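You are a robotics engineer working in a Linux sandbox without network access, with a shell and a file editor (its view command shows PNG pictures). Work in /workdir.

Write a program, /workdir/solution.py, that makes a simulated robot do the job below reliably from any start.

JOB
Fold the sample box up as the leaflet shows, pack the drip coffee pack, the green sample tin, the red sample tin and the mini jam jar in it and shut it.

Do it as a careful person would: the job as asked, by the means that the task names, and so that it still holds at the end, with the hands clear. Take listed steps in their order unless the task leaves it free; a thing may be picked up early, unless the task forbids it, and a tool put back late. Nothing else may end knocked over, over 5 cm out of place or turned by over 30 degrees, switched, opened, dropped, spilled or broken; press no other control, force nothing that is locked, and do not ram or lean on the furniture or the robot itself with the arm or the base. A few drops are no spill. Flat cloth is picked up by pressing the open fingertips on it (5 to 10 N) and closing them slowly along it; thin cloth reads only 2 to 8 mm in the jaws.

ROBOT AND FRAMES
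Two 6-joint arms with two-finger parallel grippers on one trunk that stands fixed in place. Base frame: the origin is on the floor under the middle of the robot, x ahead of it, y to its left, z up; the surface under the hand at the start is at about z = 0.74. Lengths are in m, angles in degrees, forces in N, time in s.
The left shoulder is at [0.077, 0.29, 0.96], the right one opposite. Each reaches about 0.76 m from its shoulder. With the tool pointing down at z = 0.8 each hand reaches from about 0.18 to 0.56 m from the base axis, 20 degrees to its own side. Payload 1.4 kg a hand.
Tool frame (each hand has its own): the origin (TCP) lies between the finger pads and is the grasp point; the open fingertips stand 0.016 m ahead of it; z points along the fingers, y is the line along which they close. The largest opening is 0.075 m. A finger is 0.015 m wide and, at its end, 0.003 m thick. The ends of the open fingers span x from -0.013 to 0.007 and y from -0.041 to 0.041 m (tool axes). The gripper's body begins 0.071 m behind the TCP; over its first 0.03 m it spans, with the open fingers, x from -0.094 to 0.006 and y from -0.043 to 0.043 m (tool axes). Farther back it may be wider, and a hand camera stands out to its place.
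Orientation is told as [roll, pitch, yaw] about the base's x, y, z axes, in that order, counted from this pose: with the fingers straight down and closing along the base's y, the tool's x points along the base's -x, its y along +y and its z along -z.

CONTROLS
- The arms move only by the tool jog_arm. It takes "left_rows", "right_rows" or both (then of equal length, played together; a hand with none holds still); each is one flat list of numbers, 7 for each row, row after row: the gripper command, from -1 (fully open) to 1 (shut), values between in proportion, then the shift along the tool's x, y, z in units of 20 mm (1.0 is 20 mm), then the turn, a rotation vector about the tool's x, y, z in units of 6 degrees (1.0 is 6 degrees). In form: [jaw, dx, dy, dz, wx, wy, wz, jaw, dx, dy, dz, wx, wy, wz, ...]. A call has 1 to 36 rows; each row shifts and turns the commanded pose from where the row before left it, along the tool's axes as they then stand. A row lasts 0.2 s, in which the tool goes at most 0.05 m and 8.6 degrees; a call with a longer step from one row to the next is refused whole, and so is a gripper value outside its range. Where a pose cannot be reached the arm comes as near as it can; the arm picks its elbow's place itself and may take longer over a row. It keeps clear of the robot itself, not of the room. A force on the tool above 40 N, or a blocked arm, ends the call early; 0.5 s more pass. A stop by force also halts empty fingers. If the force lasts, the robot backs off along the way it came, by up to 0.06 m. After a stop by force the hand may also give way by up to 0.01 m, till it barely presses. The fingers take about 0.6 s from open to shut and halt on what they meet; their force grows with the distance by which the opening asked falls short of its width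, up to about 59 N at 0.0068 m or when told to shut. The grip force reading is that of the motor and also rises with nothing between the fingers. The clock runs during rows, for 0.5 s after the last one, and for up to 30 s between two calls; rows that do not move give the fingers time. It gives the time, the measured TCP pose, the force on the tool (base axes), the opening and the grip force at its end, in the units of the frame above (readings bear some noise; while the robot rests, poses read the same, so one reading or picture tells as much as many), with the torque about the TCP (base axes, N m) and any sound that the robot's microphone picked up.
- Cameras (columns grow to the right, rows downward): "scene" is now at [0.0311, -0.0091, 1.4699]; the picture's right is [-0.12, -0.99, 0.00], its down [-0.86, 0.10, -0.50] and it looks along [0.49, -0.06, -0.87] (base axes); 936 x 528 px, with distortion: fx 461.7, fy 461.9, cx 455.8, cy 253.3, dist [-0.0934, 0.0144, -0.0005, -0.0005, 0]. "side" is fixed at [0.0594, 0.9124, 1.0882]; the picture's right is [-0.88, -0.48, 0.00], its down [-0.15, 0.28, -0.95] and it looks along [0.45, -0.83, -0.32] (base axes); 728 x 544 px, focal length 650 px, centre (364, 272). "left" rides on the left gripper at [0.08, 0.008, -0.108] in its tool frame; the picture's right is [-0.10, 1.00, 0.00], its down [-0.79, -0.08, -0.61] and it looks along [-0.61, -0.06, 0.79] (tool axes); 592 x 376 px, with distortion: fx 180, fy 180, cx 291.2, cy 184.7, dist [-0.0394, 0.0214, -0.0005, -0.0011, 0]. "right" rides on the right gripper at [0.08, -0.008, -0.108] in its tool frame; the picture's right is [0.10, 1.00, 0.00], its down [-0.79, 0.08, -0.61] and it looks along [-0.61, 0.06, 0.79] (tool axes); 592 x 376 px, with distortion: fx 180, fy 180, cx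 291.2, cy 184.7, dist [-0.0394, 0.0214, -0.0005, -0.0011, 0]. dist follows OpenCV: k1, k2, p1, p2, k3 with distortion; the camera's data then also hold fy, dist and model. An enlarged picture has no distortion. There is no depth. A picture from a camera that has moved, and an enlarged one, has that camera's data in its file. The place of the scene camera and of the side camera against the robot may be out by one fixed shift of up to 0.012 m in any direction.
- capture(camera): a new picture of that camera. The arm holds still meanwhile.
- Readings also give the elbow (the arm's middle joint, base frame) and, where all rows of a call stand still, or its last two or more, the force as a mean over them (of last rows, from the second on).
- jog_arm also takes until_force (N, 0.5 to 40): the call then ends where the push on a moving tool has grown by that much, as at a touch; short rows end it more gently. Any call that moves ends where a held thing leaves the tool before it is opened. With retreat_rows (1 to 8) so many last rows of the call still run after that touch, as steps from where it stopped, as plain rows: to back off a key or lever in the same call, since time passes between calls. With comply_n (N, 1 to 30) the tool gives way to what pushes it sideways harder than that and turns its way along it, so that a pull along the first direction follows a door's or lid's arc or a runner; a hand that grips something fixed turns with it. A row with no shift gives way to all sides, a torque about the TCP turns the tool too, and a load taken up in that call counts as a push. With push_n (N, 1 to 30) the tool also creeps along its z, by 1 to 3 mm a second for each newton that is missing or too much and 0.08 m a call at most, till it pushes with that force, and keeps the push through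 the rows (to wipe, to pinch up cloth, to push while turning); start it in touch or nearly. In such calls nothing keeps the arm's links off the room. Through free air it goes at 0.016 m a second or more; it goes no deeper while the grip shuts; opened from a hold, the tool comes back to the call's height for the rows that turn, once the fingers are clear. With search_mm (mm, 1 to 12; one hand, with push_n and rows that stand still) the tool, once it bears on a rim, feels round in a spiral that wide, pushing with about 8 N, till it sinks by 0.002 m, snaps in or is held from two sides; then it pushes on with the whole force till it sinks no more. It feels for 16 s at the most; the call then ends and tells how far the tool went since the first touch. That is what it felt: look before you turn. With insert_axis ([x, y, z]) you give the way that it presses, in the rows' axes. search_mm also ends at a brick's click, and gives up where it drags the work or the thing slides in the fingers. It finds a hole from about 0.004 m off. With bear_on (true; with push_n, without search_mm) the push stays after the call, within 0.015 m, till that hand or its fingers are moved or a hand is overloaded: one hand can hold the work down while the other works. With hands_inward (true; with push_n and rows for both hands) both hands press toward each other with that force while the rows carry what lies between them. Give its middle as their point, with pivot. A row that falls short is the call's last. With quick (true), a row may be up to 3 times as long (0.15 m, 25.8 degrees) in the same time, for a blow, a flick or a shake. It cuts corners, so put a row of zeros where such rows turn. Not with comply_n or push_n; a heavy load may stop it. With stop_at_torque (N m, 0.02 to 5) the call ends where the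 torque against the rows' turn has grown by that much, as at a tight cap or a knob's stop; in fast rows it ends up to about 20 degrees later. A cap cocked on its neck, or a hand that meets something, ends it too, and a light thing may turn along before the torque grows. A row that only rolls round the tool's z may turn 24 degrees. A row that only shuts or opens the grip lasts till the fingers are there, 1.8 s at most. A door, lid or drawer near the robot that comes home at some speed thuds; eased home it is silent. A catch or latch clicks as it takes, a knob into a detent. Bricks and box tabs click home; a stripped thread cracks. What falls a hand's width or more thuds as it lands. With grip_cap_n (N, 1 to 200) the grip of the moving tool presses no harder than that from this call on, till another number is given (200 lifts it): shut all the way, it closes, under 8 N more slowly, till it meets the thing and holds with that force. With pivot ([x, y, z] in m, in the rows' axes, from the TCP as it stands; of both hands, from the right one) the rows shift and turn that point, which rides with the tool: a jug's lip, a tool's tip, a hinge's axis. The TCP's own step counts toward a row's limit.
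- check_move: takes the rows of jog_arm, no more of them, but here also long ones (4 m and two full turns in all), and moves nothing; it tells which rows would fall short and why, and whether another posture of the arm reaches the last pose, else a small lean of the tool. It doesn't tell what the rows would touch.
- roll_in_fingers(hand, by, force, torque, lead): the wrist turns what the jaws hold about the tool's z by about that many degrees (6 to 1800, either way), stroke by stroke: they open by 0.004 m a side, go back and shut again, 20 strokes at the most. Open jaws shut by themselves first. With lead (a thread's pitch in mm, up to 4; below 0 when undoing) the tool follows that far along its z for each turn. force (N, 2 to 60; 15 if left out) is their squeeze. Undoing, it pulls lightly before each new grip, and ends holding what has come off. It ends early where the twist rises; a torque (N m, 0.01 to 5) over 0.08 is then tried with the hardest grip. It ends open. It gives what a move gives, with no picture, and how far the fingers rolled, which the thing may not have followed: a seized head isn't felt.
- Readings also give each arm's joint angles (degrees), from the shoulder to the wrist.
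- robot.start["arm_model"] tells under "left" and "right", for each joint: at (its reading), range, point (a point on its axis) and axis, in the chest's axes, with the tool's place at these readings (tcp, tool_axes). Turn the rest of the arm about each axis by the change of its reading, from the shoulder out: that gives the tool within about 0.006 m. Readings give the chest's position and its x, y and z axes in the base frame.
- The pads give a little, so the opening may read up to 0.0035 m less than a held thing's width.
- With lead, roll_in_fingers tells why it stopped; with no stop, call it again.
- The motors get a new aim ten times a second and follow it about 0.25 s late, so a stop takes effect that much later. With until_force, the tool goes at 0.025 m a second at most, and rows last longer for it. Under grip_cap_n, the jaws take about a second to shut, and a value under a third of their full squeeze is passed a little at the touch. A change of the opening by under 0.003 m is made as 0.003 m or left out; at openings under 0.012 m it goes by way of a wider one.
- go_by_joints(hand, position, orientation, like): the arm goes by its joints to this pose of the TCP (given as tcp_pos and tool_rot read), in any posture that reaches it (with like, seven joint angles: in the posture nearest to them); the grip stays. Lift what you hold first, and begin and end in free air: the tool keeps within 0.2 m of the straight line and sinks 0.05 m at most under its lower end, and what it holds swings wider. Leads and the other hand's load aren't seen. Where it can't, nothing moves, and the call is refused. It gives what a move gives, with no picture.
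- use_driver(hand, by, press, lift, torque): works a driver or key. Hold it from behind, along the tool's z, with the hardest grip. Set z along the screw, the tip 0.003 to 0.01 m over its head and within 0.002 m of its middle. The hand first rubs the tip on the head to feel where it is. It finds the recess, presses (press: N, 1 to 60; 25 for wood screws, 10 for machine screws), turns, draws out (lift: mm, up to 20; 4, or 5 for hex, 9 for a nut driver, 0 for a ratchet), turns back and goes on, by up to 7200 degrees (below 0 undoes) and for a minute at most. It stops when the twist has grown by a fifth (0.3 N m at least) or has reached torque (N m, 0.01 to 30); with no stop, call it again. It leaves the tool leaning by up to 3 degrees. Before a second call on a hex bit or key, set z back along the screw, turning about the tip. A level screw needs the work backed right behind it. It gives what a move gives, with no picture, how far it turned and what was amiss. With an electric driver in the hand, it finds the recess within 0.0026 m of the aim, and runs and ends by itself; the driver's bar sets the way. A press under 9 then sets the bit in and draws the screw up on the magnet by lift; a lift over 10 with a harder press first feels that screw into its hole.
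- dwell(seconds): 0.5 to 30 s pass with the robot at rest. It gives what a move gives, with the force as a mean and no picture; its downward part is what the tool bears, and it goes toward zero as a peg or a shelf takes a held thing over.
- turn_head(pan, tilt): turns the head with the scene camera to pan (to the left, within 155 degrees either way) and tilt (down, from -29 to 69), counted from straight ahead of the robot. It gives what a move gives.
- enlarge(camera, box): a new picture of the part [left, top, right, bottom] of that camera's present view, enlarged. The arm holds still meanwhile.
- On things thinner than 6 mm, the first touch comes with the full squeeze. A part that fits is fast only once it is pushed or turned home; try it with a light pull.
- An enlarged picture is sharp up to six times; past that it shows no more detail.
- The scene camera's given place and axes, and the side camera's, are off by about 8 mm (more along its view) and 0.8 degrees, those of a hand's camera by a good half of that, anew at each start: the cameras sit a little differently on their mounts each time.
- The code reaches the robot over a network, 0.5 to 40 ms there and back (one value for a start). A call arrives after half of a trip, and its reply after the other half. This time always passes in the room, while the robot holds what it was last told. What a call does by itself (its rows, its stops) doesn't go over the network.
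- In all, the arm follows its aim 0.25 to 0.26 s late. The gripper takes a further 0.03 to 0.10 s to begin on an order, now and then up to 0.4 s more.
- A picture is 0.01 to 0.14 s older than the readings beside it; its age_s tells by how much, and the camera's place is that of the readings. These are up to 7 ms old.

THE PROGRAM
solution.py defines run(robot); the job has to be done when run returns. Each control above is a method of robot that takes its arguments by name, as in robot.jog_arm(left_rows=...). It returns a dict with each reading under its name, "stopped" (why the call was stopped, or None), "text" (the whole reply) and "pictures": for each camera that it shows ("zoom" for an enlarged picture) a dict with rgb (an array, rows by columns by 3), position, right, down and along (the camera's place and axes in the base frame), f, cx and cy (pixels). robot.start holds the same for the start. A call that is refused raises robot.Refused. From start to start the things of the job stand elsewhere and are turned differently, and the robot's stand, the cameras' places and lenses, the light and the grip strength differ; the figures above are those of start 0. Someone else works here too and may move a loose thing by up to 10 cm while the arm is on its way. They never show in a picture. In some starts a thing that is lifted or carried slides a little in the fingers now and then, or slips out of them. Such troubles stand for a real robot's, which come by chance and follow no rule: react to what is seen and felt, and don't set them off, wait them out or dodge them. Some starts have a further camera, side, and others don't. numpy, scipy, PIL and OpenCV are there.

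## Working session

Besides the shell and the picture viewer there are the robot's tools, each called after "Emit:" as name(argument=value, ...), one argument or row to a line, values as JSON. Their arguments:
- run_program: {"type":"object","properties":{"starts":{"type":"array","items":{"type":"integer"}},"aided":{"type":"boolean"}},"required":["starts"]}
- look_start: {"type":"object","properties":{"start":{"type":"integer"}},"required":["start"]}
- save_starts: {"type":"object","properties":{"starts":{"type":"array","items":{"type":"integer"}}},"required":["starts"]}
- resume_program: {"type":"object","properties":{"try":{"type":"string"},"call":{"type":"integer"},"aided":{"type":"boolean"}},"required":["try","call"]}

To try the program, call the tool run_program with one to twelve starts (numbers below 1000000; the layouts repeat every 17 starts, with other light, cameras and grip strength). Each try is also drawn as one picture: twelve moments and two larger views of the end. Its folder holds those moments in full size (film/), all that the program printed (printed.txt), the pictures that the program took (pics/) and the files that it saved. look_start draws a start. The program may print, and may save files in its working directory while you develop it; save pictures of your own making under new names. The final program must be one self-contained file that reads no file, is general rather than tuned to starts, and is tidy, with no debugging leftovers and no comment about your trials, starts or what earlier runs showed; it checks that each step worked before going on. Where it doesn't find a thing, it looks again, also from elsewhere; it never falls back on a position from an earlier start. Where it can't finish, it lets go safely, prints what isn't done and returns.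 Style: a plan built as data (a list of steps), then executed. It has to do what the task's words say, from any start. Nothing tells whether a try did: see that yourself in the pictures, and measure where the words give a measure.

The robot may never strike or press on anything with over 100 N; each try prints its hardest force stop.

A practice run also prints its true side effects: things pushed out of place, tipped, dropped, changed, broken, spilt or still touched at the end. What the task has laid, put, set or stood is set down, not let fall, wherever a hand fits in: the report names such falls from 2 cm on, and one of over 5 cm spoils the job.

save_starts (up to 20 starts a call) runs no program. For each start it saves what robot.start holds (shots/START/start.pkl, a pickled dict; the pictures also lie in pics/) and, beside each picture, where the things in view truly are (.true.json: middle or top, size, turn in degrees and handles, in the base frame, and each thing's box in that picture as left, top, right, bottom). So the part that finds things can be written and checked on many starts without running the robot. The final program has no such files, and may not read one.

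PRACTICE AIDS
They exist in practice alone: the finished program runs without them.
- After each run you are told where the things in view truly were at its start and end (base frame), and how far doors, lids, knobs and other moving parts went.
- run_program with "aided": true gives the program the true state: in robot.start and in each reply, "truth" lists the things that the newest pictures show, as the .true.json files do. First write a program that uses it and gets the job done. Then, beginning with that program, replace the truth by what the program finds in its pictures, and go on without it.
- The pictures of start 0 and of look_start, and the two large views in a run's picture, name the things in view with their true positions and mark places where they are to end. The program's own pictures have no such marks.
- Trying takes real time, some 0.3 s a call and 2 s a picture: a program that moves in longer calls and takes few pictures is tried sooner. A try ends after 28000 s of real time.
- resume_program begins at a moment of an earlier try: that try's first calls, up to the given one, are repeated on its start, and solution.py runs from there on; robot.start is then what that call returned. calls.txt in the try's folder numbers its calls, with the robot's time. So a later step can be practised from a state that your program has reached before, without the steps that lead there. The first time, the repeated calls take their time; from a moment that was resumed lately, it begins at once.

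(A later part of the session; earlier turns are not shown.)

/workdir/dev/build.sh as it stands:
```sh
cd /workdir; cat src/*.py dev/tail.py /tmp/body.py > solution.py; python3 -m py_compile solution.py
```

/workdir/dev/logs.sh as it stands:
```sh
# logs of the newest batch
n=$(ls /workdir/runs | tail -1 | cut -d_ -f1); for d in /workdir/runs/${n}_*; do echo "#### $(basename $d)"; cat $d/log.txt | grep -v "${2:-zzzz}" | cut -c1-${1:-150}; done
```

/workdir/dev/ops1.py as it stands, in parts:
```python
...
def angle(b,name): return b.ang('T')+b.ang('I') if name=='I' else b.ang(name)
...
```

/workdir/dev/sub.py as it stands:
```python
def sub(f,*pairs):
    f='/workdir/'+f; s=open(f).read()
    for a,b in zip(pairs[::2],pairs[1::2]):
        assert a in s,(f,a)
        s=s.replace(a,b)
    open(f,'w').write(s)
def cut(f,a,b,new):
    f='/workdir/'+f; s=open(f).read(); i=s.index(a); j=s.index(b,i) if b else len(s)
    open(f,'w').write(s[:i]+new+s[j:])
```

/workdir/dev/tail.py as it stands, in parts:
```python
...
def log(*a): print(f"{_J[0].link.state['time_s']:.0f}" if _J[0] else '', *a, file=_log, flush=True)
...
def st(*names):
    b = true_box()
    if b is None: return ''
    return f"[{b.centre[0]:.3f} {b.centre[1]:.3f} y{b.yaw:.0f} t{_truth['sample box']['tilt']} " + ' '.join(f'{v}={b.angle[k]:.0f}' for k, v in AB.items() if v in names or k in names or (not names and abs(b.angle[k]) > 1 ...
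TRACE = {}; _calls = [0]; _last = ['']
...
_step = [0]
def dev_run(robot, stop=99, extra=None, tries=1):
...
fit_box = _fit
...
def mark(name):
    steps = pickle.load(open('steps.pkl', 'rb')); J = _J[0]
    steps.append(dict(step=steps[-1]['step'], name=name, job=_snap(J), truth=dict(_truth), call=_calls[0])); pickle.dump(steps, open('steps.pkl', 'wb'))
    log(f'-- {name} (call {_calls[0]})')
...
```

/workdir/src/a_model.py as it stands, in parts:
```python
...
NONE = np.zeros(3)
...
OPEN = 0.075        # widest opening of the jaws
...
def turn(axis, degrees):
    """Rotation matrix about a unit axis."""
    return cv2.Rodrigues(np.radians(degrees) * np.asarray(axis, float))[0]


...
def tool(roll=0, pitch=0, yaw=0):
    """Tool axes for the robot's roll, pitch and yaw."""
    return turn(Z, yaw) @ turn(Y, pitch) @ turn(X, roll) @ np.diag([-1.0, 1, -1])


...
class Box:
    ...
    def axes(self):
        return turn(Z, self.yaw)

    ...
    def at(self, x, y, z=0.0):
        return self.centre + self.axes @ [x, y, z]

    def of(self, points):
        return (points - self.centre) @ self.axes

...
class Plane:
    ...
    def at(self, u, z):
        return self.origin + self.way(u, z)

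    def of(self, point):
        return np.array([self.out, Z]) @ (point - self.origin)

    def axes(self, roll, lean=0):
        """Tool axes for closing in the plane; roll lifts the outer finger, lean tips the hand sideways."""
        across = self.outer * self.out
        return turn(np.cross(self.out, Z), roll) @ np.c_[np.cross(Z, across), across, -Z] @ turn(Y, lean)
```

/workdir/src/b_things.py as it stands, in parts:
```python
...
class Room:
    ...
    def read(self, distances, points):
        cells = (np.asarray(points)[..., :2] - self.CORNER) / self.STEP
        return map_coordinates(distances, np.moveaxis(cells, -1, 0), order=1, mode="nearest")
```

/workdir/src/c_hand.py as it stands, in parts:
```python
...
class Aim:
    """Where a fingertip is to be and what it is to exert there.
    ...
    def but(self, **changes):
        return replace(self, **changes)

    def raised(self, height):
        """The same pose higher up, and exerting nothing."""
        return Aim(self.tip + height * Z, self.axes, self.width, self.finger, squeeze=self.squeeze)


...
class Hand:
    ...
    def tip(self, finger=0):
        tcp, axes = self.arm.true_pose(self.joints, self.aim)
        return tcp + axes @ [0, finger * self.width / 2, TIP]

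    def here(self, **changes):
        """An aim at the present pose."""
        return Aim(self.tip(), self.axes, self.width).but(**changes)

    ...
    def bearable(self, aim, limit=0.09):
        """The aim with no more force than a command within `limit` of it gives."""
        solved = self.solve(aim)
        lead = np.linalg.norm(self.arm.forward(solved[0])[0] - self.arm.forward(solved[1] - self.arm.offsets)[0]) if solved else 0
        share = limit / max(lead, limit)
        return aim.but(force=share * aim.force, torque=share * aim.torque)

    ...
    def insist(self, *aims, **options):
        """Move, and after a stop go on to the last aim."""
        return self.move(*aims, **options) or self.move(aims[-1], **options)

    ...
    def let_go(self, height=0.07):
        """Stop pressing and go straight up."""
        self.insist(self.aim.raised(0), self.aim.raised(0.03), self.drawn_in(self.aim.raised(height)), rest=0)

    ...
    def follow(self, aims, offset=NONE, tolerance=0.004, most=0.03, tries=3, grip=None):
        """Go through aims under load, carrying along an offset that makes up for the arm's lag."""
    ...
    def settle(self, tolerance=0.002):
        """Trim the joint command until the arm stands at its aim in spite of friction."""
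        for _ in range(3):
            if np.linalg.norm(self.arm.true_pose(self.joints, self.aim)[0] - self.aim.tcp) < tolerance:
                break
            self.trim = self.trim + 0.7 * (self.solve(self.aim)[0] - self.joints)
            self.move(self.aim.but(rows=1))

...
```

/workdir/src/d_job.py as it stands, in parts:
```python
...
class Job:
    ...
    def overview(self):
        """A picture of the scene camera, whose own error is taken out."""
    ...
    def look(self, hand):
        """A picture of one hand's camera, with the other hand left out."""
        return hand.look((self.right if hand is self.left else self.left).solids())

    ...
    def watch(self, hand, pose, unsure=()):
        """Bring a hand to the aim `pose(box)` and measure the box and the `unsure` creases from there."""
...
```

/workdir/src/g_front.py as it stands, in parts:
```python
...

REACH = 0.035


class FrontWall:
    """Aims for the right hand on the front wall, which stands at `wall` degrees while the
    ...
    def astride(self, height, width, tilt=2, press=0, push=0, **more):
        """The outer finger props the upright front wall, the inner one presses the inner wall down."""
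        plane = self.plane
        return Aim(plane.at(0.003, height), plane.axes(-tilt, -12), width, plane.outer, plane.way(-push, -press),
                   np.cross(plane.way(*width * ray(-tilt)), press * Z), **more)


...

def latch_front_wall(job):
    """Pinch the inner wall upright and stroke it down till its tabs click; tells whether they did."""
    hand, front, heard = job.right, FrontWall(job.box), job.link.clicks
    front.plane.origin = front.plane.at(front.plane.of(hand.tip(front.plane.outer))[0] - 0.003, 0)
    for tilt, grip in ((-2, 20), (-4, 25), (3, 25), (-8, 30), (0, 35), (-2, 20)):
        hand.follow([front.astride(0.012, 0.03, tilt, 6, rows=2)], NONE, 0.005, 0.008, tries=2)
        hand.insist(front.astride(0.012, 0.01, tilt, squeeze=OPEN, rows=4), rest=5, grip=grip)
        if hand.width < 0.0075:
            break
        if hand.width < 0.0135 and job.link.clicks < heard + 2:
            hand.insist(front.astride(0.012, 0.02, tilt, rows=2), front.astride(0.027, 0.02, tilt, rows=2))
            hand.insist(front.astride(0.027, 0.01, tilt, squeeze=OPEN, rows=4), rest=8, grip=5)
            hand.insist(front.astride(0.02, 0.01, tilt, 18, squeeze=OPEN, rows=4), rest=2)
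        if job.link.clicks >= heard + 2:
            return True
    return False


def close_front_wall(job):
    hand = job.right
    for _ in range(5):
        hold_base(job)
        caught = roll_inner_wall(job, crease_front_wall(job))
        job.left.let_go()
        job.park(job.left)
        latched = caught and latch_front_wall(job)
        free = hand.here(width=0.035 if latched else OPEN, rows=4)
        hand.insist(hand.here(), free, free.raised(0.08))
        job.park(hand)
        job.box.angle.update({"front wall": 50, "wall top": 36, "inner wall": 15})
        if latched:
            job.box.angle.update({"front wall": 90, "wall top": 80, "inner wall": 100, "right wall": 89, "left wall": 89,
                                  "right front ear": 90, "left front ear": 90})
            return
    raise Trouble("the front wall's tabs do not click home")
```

Emit:
run_program(
  starts=[1],
)

```text
start 1: the program ran to its end; ended at 7 s after 156 calls; force stops 0; side effects: none; picture: runs/132_start1/film.png
truly, at the start (base frame, m): sample box middle [0.365, 0.077, 0.741], turned 9.0 degrees; drip coffee pack middle [0.269, -0.268, 0.754], turned -153.0 degrees; sample box inside top [0.365, 0.079, 0.743], turned 9.0 degrees; sample tin middle [0.543, -0.178, 0.754], turned -13.0 degrees; sample tin middle [0.379, -0.226, 0.754], turned 1.0 degrees; mini jam jar middle [0.284, -0.163, 0.757], turned 156.0 degrees; sample box left side middle [0.255, 0.06, 0.741], turned to 0.0 degrees (shut 90.0, open 0.0); sample box inner wall middle [0.389, -0.082, 0.741], turned to 0.0 degrees (shut 90.0, open 0.0); sample box left front ear middle [0.271, -0.044, 0.741], turned to -0.0 degrees (shut 90.0, open 0.0); sample box left back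 ear middle [0.239, 0.163, 0.741], turned to 0.0 degrees (shut 90.0, open 0.0); sample box wall top middle [0.385, -0.054, 0.741], turned to -0.0 degrees (shut 90.0, open 0.0); sample box front wall middle [0.381, -0.026, 0.741], turned to -0.0 degrees (shut 90.0, open 0.0); sample box back wall middle [0.349, 0.18, 0.741], turned to -0.0 degrees (shut 90.0, open 0.0); sample box left lid wing middle [0.234, 0.266, 0.741], turned to 0.0 degrees (shut 90.0, open 0.0); sample box right side middle [0.475, 0.094, 0.741], turned to 0.0 degrees (shut 90.0, open 0.0); sample box lid middle [0.334, 0.278, 0.741], turned to 0.0 degrees (shut 90.0, open 0.0)
truly, at the end (base frame, m): sample box middle [0.365, 0.077, 0.741], turned 9.0 degrees; drip coffee pack middle [0.269, -0.268, 0.754], turned -153.0 degrees; sample box inside top [0.365, 0.079, 0.743], turned 9.0 degrees; sample tin middle [0.543, -0.178, 0.754], turned -13.0 degrees; sample tin middle [0.379, -0.226, 0.754], turned 1.0 degrees; mini jam jar middle [0.284, -0.163, 0.757], turned 156.0 degrees; sample box lid flap middle [0.32, 0.371, 0.741], turned to 0.0 degrees (shut 90.0, open 0.0); sample box left front ear middle [0.271, -0.044, 0.741], turned to -0.0 degrees (shut 90.0, open 0.0); sample box inner wall middle [0.389, -0.082, 0.741], turned to 0.0 degrees (shut 90.0, open 0.0); sample box wall top middle [0.385, -0.054, 0.741], turned to -0.0 degrees (shut 90.0, open 0.0); sample box front wall middle [0.381, -0.026, 0.741], turned to -0.0 degrees (shut 90.0, open 0.0); sample box lid middle [0.334, 0.278, 0.741], turned to 0.0 degrees (shut 90.0, open 0.0); sample box left lid wing middle [0.234, 0.266, 0.741], turned to 0.0 degrees (shut 90.0, open 0.0); sample box left side middle [0.255, 0.06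, 0.741], turned to 0.0 degrees (shut 90.0, open 0.0); sample box right lid wing middle [0.434, 0.297, 0.741], turned to 0.0 degrees (shut 90.0, open 0.0); sample box right front ear middle [0.491, -0.01, 0.741], turned to -0.0 degrees (shut 90.0, open 0.0)
truly, parts that move: sample box left side turns from 90 (shut) to 0 (open) degrees: 0 at the start, 0 to 0 on the way, 0 at the end; sample box inner wall turns from 90 (shut) to 0 (open) degrees: 0 at the start, 0 to 0 on the way, 0 at the end; sample box left front ear turns from 90 (shut) to 0 (open) degrees: -0 at the start, -0 to -0 on the way, -0 at the end; sample box left back ear turns from 90 (shut) to 0 (open) degrees: 0 at the start, 0 to 0 on the way, 0 at the end; sample box wall top turns from 90 (shut) to 0 (open) degrees: -0 at the start, -0 to -0 on the way, -0 at the end; sample box front wall turns from 90 (shut) to 0 (open) degrees: -0 at the start, -0 to -0 on the way, -0 at the end; sample box back wall turns from 90 (shut) to 0 (open) degrees: -0 at the start, -0 to -0 on the way, -0 at the end; sample box left lid wing turns from 90 (shut) to 0 (open) degrees: 0 at the start, 0 to 0 on the way, 0 at the end
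```

```bash
cd /workdir; sh dev/logs.sh 300
```

```text
#### 132_start1
3 every row is in reach
3 left hand would fall short: row 1 (row 1: the arm would meet the other arm; short by 0.048 m and 11.0 degrees; another posture of the arm reaches the last pose)
right hand would fall short: row 1 (row 1: the arm would meet the other arm; short by 0.037 m and 1.0 degrees; another posture of the arm r
3 -0.02 -12 True 90: rxx xxr xxr  | -90: xx- xxx xxx  | 45: xx- xxr xxx  | -45: rx- xx- xxr 
3 -0.02 -25 True 90: xxr xrr xrr  | -90: xx- xxr xxr  | 45: xx- rxx xxx  | -45: xx- xr- xrr 
3 -0.045 -25 True 90: xrr xrr rrr  | -90: xr- xrr xrr  | 45: xx- xxr xxr  | -45: xx- rr- xrr 
3 -0.045 -35 True 90: rrr rrr rrr  | -90: rr- rrr xrr  | 45: rr- rrr rrr  | -45: rx- rr- rrr 
3 0.05 0 False 90: --- --- ---  | -90: --- --- ---  | 45: --- --- ---  | -45: --- --- --- 
3 0.03 -12 True 90: --- --- ---  | -90: rxx rrx Orx  | 45: Oxx Orx -rr  | -45: xxx Oxx OOx 
```

```bash
cd /workdir; cat > /tmp/ed.py <<'E'
exec(open('/workdir/dev/sub.py').read())
sub('src/g_front.py','''        return Aim(plane.at(0.003, height), plane.axes(-tilt, -12), width''','''        return Aim(plane.at(0.003, height), plane.axes(-tilt, np.interp(tilt, (0, 30), (-35, -12))), width''')
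cut('src/g_front.py','def latch_front_wall','def close_front_wall','''def latch_front_wall(job):
    """The right hand pinches the inner wall upright, the left one presses on the top; tells whether the tabs clicked."""
    hand, front, heard = job.right, FrontWall(job.box), job.link.clicks
    front.plane.origin = front.plane.at(front.plane.of(hand.tip(front.plane.outer))[0] - 0.003, 0)
    job.left.let_go(0.09)
    hand.follow([front.astride(0.018, 0.024, 15, 8, 2, rows=2), front.astride(0.018, 0.018, 0, 6, rows=2)], NONE, 0.005, 0.008, tries=2)
    hand.insist(front.astride(0.018, 0.01, 0, 8, squeeze=OPEN, rows=4), rest=5, grip=10)
    job.box.angle.update({**WALLED, "wall top": 60, "inner wall": 120})
    mark('pinched')

    def ridge(box):
        return Aim(box.at(0.074, -0.0735, 0.054), box.axes @ turn(X, -10) @ turn(Y, 4) @ tool(0, 0, 90), 0.0)

    for press in (22, 28, 33):
        if job.link.clicks >= heard + 2:
            break
        job.watch(job.left, lambda box: ridge(box).raised(0.035))
        aim = ridge(job.box)
        job.left.insist(aim.raised(0.01))
        job.left.settle()
        job.left.insist(aim.but(force=-5 * Z, rows=2), job.left.bearable(aim.but(force=-press * Z)), step=0.01, rest=6)
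        log('force', job.link.state['left_wrist_force'])
        job.left.let_go(0.035)
    return job.link.clicks >= heard + 2


''')
sub('src/g_front.py','REACH = 0.035\n','''REACH = 0.035
WALLED = {"front wall": 90, "wall top": 80, "inner wall": 100, "right wall": 89, "left wall": 89,
          "right front ear": 90, "left front ear": 90}
''')
E
python3 /tmp/ed.py; cat > /tmp/body.py <<'E'
TRACE['roll']=('L R LFe RFe F T I',[1,2])
def run(robot):
    def extra(job):
        _step[0]='roll'
        log(latch_front_wall(job), st())
    dev_run(robot,0,extra)
E
sh dev/build.sh
```

```text
(no output)
```

Emit:
resume_program(
  try="128_start1",
  call=406,
  aided=true,
)

```text
start 1: the program crashed; ended at 580 s after 33 calls; force stops 1, the hardest at 40 N; side effects: sb box is still touched; sb box front is still touched; sb box inner is still touched; picture: runs/133_start1/film.png
truly, at the start (base frame, m): sample box middle [0.365, 0.077, 0.741], turned 9.0 degrees; drip coffee pack middle [0.269, -0.268, 0.754], turned -153.0 degrees; sample box inside top [0.365, 0.079, 0.743], turned 9.0 degrees; sample tin middle [0.543, -0.178, 0.754], turned -13.0 degrees; sample tin middle [0.379, -0.226, 0.754], turned 1.0 degrees; mini jam jar middle [0.284, -0.163, 0.757], turned 156.0 degrees; sample box left side middle [0.255, 0.06, 0.741], turned to 0.0 degrees (shut 90.0, open 0.0); sample box inner wall middle [0.389, -0.082, 0.741], turned to 0.0 degrees (shut 90.0, open 0.0); sample box left front ear middle [0.271, -0.044, 0.741], turned to -0.0 degrees (shut 90.0, open 0.0); sample box left back ear middle [0.239, 0.163, 0.741], turned to 0.0 degrees (shut 90.0, open 0.0); sample box wall top middle [0.385, -0.054, 0.741], turned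 to -0.0 degrees (shut 90.0, open 0.0); sample box front wall middle [0.381, -0.026, 0.741], turned to -0.0 degrees (shut 90.0, open 0.0); sample box back wall middle [0.349, 0.18, 0.741], turned to -0.0 degrees (shut 90.0, open 0.0); sample box left lid wing middle [0.234, 0.266, 0.741], turned to 0.0 degrees (shut 90.0, open 0.0); sample box right side middle [0.475, 0.094, 0.741], turned to 0.0 degrees (shut 90.0, open 0.0); sample box lid middle [0.334, 0.278, 0.741], turned to 0.0 degrees (shut 90.0, open 0.0)
truly, at the end (base frame, m): sample box middle [0.539, -0.034, 0.743], turned -6.0 degrees; drip coffee pack middle [0.3, -0.299, 0.754], turned -180.0 degrees; sample box inside top [0.539, -0.032, 0.745], turned -6.0 degrees; sample tin middle [0.552, -0.304, 0.755], turned -13.0 degrees; sample tin middle [0.476, -0.266, 0.755], turned 2.0 degrees; mini jam jar middle [0.396, -0.307, 0.757], turned 156.0 degrees; sample box left front ear middle [0.474, -0.104, 0.768], turned to 90.0 degrees (shut 90.0, open 0.0); sample box front wall middle [0.531, -0.113, 0.767], turned to 90.5 degrees (shut 90.0, open 0.0); sample box inner wall middle [0.532, -0.107, 0.77], turned to 119.9 degrees (shut 90.0, open 0.0); sample box wall top middle [0.532, -0.111, 0.793], turned to 58.5 degrees (shut 90.0, open 0.0); sample box left side middle [0.452, -0.026, 0.769], turned to 87.9 degrees (shut 90.0, open 0.0); sample box left back ear middle [0.487, 0.044, 0.771], turned to 94.1 degrees (shut 90.0, open 0.0); sample box right back ear middle [0.605, 0.033, 0.771], turned to 93.1 degrees (shut 90.0, open 0.0); sample box back wall middle [0.549, 0.07, 0.745], turned to -1.9 degrees (shut 90.0, open 0.0); sample box right side middle [0.626, -0.043, 0.769], turned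 to 87.9 degrees (shut 90.0, open 0.0); sample box lid middle [0.559, 0.168, 0.744], turned to -0.7 degrees (shut 90.0, open 0.0)
truly, parts that move: sample box left side turns from 90 (shut) to 0 (open) degrees: 0 at the start, 0 to 87.9 on the way, 87.9 at the end; sample box inner wall turns from 90 (shut) to 0 (open) degrees: 0 at the start, 0 to 121.5 on the way, 119.9 at the end; sample box left front ear turns from 90 (shut) to 0 (open) degrees: -0 at the start, -0 to 90 on the way, 90 at the end; sample box left back ear turns from 90 (shut) to 0 (open) degrees: 0 at the start, 0 to 94.4 on the way, 94.1 at the end; sample box wall top turns from 90 (shut) to 0 (open) degrees: -0 at the start, -0 to 58.5 on the way, 58.5 at the end; sample box front wall turns from 90 (shut) to 0 (open) degrees: -0 at the start, -0 to 90.5 on the way, 90.5 at the end; sample box back wall turns from 90 (shut) to 0 (open) degrees: -0 at the start, -1.9 to 0.1 on the way, -1.9 at the end; sample box left lid wing turns from 90 (shut) to 0 (open) degrees: 0 at the start, 0 to 0.1 on the way, 0.1 at the end
Traceback (most recent call last):
  File "solution.py", line 2050, in run
    dev_run(robot,0,extra)
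    ~~~~~~~^^^^^^^^^^^^^^^
  File "solution.py", line 2010, in dev_run
    if extra: extra(J)
              ~~~~~^^^
  File "solution.py", line 2049, in extra
    log(latch_front_wall(job), st())
        ~~~~~~~~~~~~~~~~^^^^^
  File "solution.py", line 1649, in latch_front_wall
    job.watch(job.left, lambda box: ridge(box).raised(0.035))
    ~~~~~~~~~^^^^^^^^^^^^^^^^^^^^^^^^^^^^^^^^^^^^^^^^^^^^^^^^
  File "solution.py", line 1004, in watch
    hand.travel(hand.drawn_in(pose(self.box).raised(0.02 * (attempt % 2))))
    ~~~~~~~~~~~^^^^^^^^^^^^^^^^^^^^^^^^^^^^^^^^^^^^^^^^^^^^^^^^^^^^^^^^^^^^
  File "solution.py", line 850, in travel
    self.swing_to(self.drawn_in(aim.raised(max(0, TABLE + height - aim.tip[2]))))
    ~~~~~~~~~~~~~^^^^^^^^^^^^^^^^^^^^^^^^^^^^^^^^^^^^^^^^^^^^^^^^^^^^^^^^^^^^^^^^
  File "solution.py", line 819, in swing_to
    raise Trouble(f"the {self.name} hand cannot reach {aim.tip.round(3).tolist()}")
<run_path>.Trouble: the left hand cannot reach [0.605, -0.133, 0.83]
```

```bash
cd /workdir; sh dev/logs.sh 135 | sed 's/LFe=/e/;s/ RFe=/,/' | tail -n +4 | cut -c1-125
```

```text
555    !! stopped in row 4 (right hand): the held thing left the tool latch_front_wall
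555      r latch_ [-56  29] [-78  21] w24 g4 [ 3 14] 0 L=86 R=86 e90,89 F=89 T=47 I=109
556      r latch_ [-56  24] [-79  18] w24 g3 [ 2 12] 0 L=87 R=87 e90,89 F=89 T=47 I=111
557      r latch_ [-59  20] [-82  14] w24 g2 [ 2 11] 0 L=87 R=87 e90,89 F=89 T=47 I=113
558    !! stopped in row 3 (right hand): the held thing left the tool latch_front_wall
558      r latch_ [-67  12] [-84  12] w17 g2 [1 7] 0 L=87 R=87 e90,89 F=90 T=49 I=121
559      r latch_ [-71  10] [-88  10] w17 g3 [1 4] 0 L=88 R=88 e90,89 F=90 T=49 I=121
560      r latch_ [-72  10] [-88  10] w17 g4 [1 3] 0 L=88 R=88 e90,89 F=90 T=49 I=121
562      r latch_ [-72  10] [-86  10] w14 g7 [1 4] 0 L=88 R=88 e90,89 F=90 T=51 I=122
562 -- pinched (call 414)
562    !! refused go_by_joints it found no way there; nothing moved
564    !! row 3 (row 3: the arm would meet the other arm swing_to
564      l swing_ [ 8 89]  w0 g0 [1 4] 0 L=88 R=88 e90,89 F=90 T=51 I=121
564      l swing_ [ 8 89]  w0 g0 [1 4] 0 L=88 R=88 e90,89 F=90 T=51 I=121
566   fit [-0.2 -9.5] 1 err [ -1.2 -13.4] -0.0 T=60/51 (0.1s)
567      l latch_ [17 89]  w0 g0 [ 1 13] 0 L=88 R=88 e90,89 F=90 T=51 I=121
567      l latch_ [17 89]  w0 g0 [ 1 13] 0 L=88 R=88 e90,89 F=90 T=51 I=121
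568      l latch_ [17 89]  w0 g0 [ 1 13] 0 L=88 R=88 e90,89 F=90 T=51 I=121
569      l latch_ [17 89]  w0 g0 [ 1 13] 0 L=88 R=88 e90,89 F=90 T=51 I=121
570      l latch_ [17 90]  w0 g0 [ 1 13] 0 L=88 R=88 e90,89 F=90 T=51 I=121
570      l latch_ [15 92]  w0 g0 [ 1 13] 0 L=88 R=88 e90,89 F=90 T=51 I=121
571      l latch_ [15 92]  w0 g0 [ 1 13] 0 L=88 R=88 e90,89 F=90 T=51 I=121
571 force [-2.0, 0.5, -0.7]
574    !! stopped (left hand): force 40 N swing_to
576   fit [  91.6 -103. ] -6 err [ -0.6 -14.5] -0.3  (0.5s)
578    !! stopped (right hand): the arm was blocked (forearm on the other arm) swing_to
580    !! row 4 (row 4: joint 4, 6 at its end (1 is at the shoulder) travel
580    !! row 1 (row 1: the arm would meet the other arm travel
580   fit [ 42.  -70.9] -6 err [ -0.6 -18.4] 0.4  (0.3s)
```

```bash
cd /workdir; cat > /tmp/body.py <<'E'
TRACE['roll']=('L R LFe RFe F T I',[1,2])
def run(robot):
    def extra(job):
        _step[0]='roll'; heard=job.link.clicks
        job.right.insist(job.right.aim.but(rows=2), rest=3, grip=16)
        def ridge(box):
            return Aim(box.at(0.074, -0.0735, 0.054), box.axes @ turn(X, -10) @ turn(Y, 4) @ tool(0, 0, 90), 0.0)
        far=ridge(job.box).but(tip=job.box.at(0.074,0.1,0.11))
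        job.left.insist(job.left.here(tip=far.tip), far)
        job.left.insist(ridge(job.box).raised(0.035))
        for press in (18, 26, 33):
            if job.link.clicks >= heard + 2:
                break
            job.box = fit_box([job.overview(), job.look(job.left)], job.box, ()) or job.box
            aim = ridge(job.box)
            job.left.insist(aim.raised(0.01))
            job.left.settle()
            job.left.insist(aim.but(force=-5 * Z, rows=2), job.left.bearable(aim.but(force=-press * Z)), step=0.01, rest=6)
            log('force', job.link.state['left_wrist_force'])
            job.left.let_go(0.035)
        log(st())
    dev_run(robot,0,extra)
E
sh dev/build.sh
```

```text
(no output)
```

Emit:
resume_program(
  try="133_start1",
  call=414,
  aided=true,
)

```text
start 1: the program ran to its end; ended at 596 s after 24 calls; force stops 0; side effects: sb box is still touched; sb box front is still touched; sb box inner is still touched; picture: runs/134_start1/film.png
truly, at the start (base frame, m): sample box middle [0.365, 0.077, 0.741], turned 9.0 degrees; drip coffee pack middle [0.269, -0.268, 0.754], turned -153.0 degrees; sample box inside top [0.365, 0.079, 0.743], turned 9.0 degrees; sample tin middle [0.543, -0.178, 0.754], turned -13.0 degrees; sample tin middle [0.379, -0.226, 0.754], turned 1.0 degrees; mini jam jar middle [0.284, -0.163, 0.757], turned 156.0 degrees; sample box left side middle [0.255, 0.06, 0.741], turned to 0.0 degrees (shut 90.0, open 0.0); sample box inner wall middle [0.389, -0.082, 0.741], turned to 0.0 degrees (shut 90.0, open 0.0); sample box left front ear middle [0.271, -0.044, 0.741], turned to -0.0 degrees (shut 90.0, open 0.0); sample box left back ear middle [0.239, 0.163, 0.741],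 turned to 0.0 degrees (shut 90.0, open 0.0); sample box wall top middle [0.385, -0.054, 0.741], turned to -0.0 degrees (shut 90.0, open 0.0); sample box front wall middle [0.381, -0.026, 0.741], turned to -0.0 degrees (shut 90.0, open 0.0); sample box back wall middle [0.349, 0.18, 0.741], turned to -0.0 degrees (shut 90.0, open 0.0); sample box left lid wing middle [0.234, 0.266, 0.741], turned to 0.0 degrees (shut 90.0, open 0.0); sample box right side middle [0.475, 0.094, 0.741], turned to 0.0 degrees (shut 90.0, open 0.0); sample box lid middle [0.334, 0.278, 0.741], turned to 0.0 degrees (shut 90.0, open 0.0)
truly, at the end (base frame, m): sample box middle [0.406, 0.135, 0.741], turned 7.0 degrees; drip coffee pack middle [0.3, -0.299, 0.754], turned -180.0 degrees; sample box inside top [0.405, 0.137, 0.743], turned 7.0 degrees; sample tin middle [0.552, -0.304, 0.755], turned -13.0 degrees; sample tin middle [0.476, -0.266, 0.755], turned 2.0 degrees; mini jam jar middle [0.396, -0.307, 0.757], turned 156.0 degrees; sample box left front ear middle [0.358, 0.052, 0.768], turned to 90.0 degrees (shut 90.0, open 0.0); sample box front wall middle [0.416, 0.057, 0.767], turned to 90.5 degrees (shut 90.0, open 0.0); sample box inner wall middle [0.415, 0.063, 0.77], turned to 118.5 degrees (shut 90.0, open 0.0); sample box wall top middle [0.415, 0.06, 0.793], turned to 61.0 degrees (shut 90.0, open 0.0); sample box left side middle [0.319, 0.124, 0.767], turned to 88.0 degrees (shut 90.0, open 0.0); sample box right side middle [0.492, 0.146, 0.767], turned to 88.0 degrees (shut 90.0, open 0.0); sample box left back ear middle [0.337, 0.2, 0.767], turned to 94.3 degrees (shut 90.0, open 0.0); sample box right back ear middle [0.455, 0.216, 0.767], turned to 93.3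 degrees (shut 90.0, open 0.0); sample box back wall middle [0.392, 0.238, 0.741], turned to -0.0 degrees (shut 90.0, open 0.0); box leaflet middle [0.646, 0.248, 0.873], turned -74.0 degrees
truly, parts that move: sample box left side turns from 90 (shut) to 0 (open) degrees: 0 at the start, 0 to 88 on the way, 88 at the end; sample box inner wall turns from 90 (shut) to 0 (open) degrees: 0 at the start, 0 to 121.6 on the way, 118.5 at the end; sample box left front ear turns from 90 (shut) to 0 (open) degrees: -0 at the start, -0 to 90 on the way, 90 at the end; sample box left back ear turns from 90 (shut) to 0 (open) degrees: 0 at the start, 0 to 94.4 on the way, 94.3 at the end; sample box wall top turns from 90 (shut) to 0 (open) degrees: -0 at the start, -0 to 61 on the way, 61 at the end; sample box front wall turns from 90 (shut) to 0 (open) degrees: -0 at the start, -0 to 90.5 on the way, 90.5 at the end; sample box back wall turns from 90 (shut) to 0 (open) degrees: -0 at the start, -0.1 to 0.1 on the way, -0 at the end; sample box left lid wing turns from 90 (shut) to 0 (open) degrees: 0 at the start, 0 to 0 on the way, 0 at the end
```

```bash
cd /workdir; sh dev/logs.sh 135 | sed 's/LFe=/e/;s/ RFe=/,/' | tail -n +4 | cut -c1-125
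```

```text
564      r extra [-76  10] [-87  10] w12 g12 [1 4] 0 L=88 R=88 e90,89 F=90 T=54 I=122
568      l extra [100 109]  w0 g42 [1 4] 0 L=88 R=88 e90,89 F=90 T=60 I=120
570      l extra [-73  86]  w0 g42 [1 4] 0 L=88 R=88 e90,89 F=90 T=60 I=120
570   fit [  0.9 -10.6] 1 err [ -0.1 -14.6] 0.1  (0.1s)
571      l extra [-71  62]  w0 g43 [ 0 15] 0 L=88 R=88 e90,89 F=90 T=60 I=120
572      l extra [-72  57]  w0 g43 [ 0 15] 0 L=88 R=88 e90,89 F=90 T=60 I=120
573      l extra [-73  60]  w0 g42 [ 0 15] 0 L=88 R=88 e90,89 F=90 T=60 I=120
574      l extra [-75  65]  w0 g42 [ 0 15] 0 L=88 R=88 e90,89 F=90 T=60 I=120
578      l extra [-69  53]  w0 g42 [ 0 15] 0 L=88 R=88 e90,89 F=90 T=60 I=119
578 force [-1.9, 0.6, 16.9]
580   fit [-0.3 -0.1] -0 err [ -0.4 -14.7] -0.0  (0.1s)
581      l extra [-76  72]  w0 g43 [ 0 15] 0 L=88 R=88 e90,89 F=90 T=61 I=119
582      l extra [-75  66]  w0 g42 [ 0 15] 0 L=88 R=88 e90,89 F=90 T=61 I=119
582      l extra [-74  64]  w0 g42 [ 0 15] 0 L=88 R=88 e90,89 F=90 T=61 I=119
586      l extra [-70  53]  w0 g42 [ 0 15] 0 L=88 R=88 e90,89 F=90 T=61 I=119
586 force [0.6, 0.2, 19.0]
588   fit [-0.1  0.3] 0 err [ -0.5 -14.4] 0.2  (0.1s)
589      l extra [-72  66]  w0 g42 [ 1 14] 0 L=88 R=88 e90,89 F=90 T=61 I=119
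590      l extra [-73  64]  w0 g42 [ 1 14] 0 L=88 R=88 e90,89 F=90 T=61 I=119
594      l extra [-71  53]  w0 g42 [ 1 14] 0 L=88 R=88 e90,89 F=90 T=61 I=119
594 force [0.8, 1.1, 19.5]
596 [0.406 0.135 y7 t0 L=88 R=88 e90,89 LBe=94 RBe=93 F=90 T=61 I=118]
```

```bash
cd /workdir; sed -n '3,/^def latch_front_wall/p' /tmp/g_front_old.py; sed -n '/^def close_front_wall/,$p' /tmp/g_front_old.py | head -16
```

```text
# ---------------------------------------------------------------------- the front wall

class FrontWall:
    """Aims for the right hand on the front wall, which stands at `wall` degrees while the
    inner wall points to `inner` degrees; `reach` is measured along the inner wall."""

    def __init__(self, box):
        self.plane = Plane(box, "front wall", -0.02)

    @staticmethod
    def spot(wall, inner, reach, gap):
        """A place on the inner wall's outer face."""
        return 0.0504 * ray(wall) + 0.0066 * ray(0.3 * wall + 0.7 * inner) + reach * ray(inner) - gap * ray(inner + 90)

    def pinching(self, wall, inner, pull=0, width=0.003, squeeze=OPEN, **more):
        """The inner wall lies between the fingers, which pull the front wall up."""
        plane = self.plane
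        return Aim(plane.at(*self.spot(wall, inner, 0.025, HALF)), plane.axes(inner - 90, -15), width, plane.outer,
                   plane.way(*pull * ray((wall + inner) / 2 + 90)), squeeze=squeeze, **more)

    def propping(self, wall, tilt, push, width=0.0, gap=0.004):
        """The outer finger pushes the front wall."""
        plane = self.plane
        return Aim(plane.at(*0.038 * ray(wall) - gap * ray(wall + 90)), plane.axes(-tilt, -10), width, plane.outer,
                   plane.way(*push * ray(wall + 90)))

    def rolling(self, wall, inner, push):
        """The inner finger pushes the inner wall down, while the front wall is kept at its angle:
        by the outer finger's support, or else by the inner finger's drag."""
        plane, normal = self.plane, ray(wall + 90)
        u, z = tip = self.spot(wall, inner, np.interp(inner, (140, 175), (0.041, 0.031)), 0.002)
        across = 0.03 * ray(wall) - 0.003 * normal - tip
        tilt = np.clip(-np.degrees(np.arctan2(across[1], across[0])), 15, 60)
        width = (tip @ normal + 0.003) / -(ray(-tilt) @ normal)
        force = push * ray(inner + 90)
        lack = 0.2 - (u * force[1] - z * force[0])
        support = plane.way(*max(lack, 0) / 0.03 * normal)
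        return Aim(plane.at(u, z), plane.axes(-tilt, -12), width, -plane.outer,
                   plane.way(*force) + np.clip(-lack / z, 0, 3) * plane.out + support, np.cross(plane.way(*width * ray(-tilt)), support))

    def astride(self, height, width, tilt=2, press=0, **more):
        """The fingers stand on both sides of the double wall."""
        plane = self.plane
        return Aim(plane.at(0.003, height), plane.axes(-tilt, -15), width, plane.outer, -press * Z, **more)


def crease_front_wall(job):
    """Pull the front wall up by the inner wall, till it stays high enough for a finger to get at it."""
    hand = job.right
    for _ in range(5):
        job.watch(hand, lambda box: FrontWall(box).pinching(0, 42, 0, 0.05, 0).but(tip=box.at(-0.02, -0.215, 0.06)),
                  {"front wall": (0, 95), "wall top": (4, 70)})
        wall, front = job.box.angle["front wall"], FrontWall(job.box)
        if wall > 24:
            return wall
        inner = wall + job.box.angle["wall top"] + job.box.angle["inner wall"]
        u, z = front.spot(wall, inner, 0.047, HALF) - 0.024 * ray(max(42, inner))
        under = front.pinching(0, 42, 0, 0.05, 0).but(tip=front.plane.at(u, max(z, 0.003)))
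        hand.insist(under.but(tip=under.tip + front.plane.way(0.04, 0.002)))
        hand.settle(0.003)
        hand.insist(under, step=0.012)
        hand.trim = np.zeros(6)
        hand.insist(front.pinching(wall + 3, 42, 1, 0.02, 0, rows=3), front.pinching(wall + 3, 42, 1, rows=3), rest=5, grip=15)
        hand.follow([front.pinching(*row, 3) for row in ((25, 58), (45, 69), (66, 84))], tolerance=0.006, tries=2)
        job.link.wait(3)
        free = front.pinching(36, 63, 0, 0.025, 0, rows=3)
        hand.insist(front.pinching(50, 72, 1.5), front.pinching(36, 63), free, free.but(tip=free.tip - 0.045 * free.axes[:, 2]), rest=0)
    raise Trouble("the front wall does not come up")


def raise_front_wall(job, wall):
    """Push the front wall up against the ears while the inner wall is still open."""
    hand, front = job.right, FrontWall(job.box)
    near = front.propping(wall, np.interp(wall, (30, 75), (52, 68)), 0, gap=0.014)
    hand.insist(near.but(tip=near.tip - 0.07 * near.axes[:, 2], rows=6), near)
    hand.settle(0.003)
    hand.trim = np.zeros(6)
    props = [(50, 58, 2), (65, 64, 4), (78, 70, 5), (80, 73, 5, 0.055)]
    return hand.follow([front.propping(*row) for row in props if row[0] > min(wall, 70)], NONE, 0.003, 0.02, tries=2, grip=200)


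def roll_inner_wall(job, offset):
    """Roll the inner wall over the ears; tells whether it went down behind them.

    It has to press the side walls upright by their ears.  Where these jam, the front wall is rocked."""
    hand, front = job.right, FrontWall(job.box)
    plane, inner = front.plane, 120
    rolls = [(80, push) for push in (1, 2, 3, 4, 5, 7, 9, 11)] + [(80, 4), (70, 4), (72, 6), (78, 9), (82, 11), (86, 13)] * 5
    for wall, push in rolls:
        aim = front.rolling(wall, inner + 12, push)
        hand.insist(aim.but(tip=aim.tip + offset, rows=2), rest=0, step=0.02)
        u, z = plane.of(hand.tip(-plane.outer))
        if z < 0.038:
            hand.follow([front.astride(0.018, 0.034, 15, 4)], NONE, 0.005, 0.008, tries=2)
            return True
        inner = min(range(120, 215), key=lambda angle: abs(plane.of(front.rolling(wall, angle, 0).tip)[1] - z))
        lag = plane.of(front.rolling(wall, inner, 0).tip)[0] - u
        offset = np.clip(offset + 0.6 * lag * plane.out, -0.02, 0.02)
    return False


def latch_front_wall(job):
def close_front_wall(job):
    hand = job.right
    for _ in range(5):
        hold_base(job)
        caught = roll_inner_wall(job, raise_front_wall(job, crease_front_wall(job)))
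        job.left.let_go()
        job.park(job.left)
        latched = caught and latch_front_wall(job)
        free = hand.here(width=0.035 if latched else OPEN, rows=4)
        hand.insist(hand.here(), free, free.raised(0.08))
        job.park(hand)
        job.box.angle.update({"front wall": 50, "wall top": 36, "inner wall": 15})
        if latched:
            job.box.angle.update({"front wall": 90, "wall top": 80, "inner wall": 100, "right wall": 89, "left wall": 89,
                                  "right front ear": 90, "left front ear": 90})
            return
```

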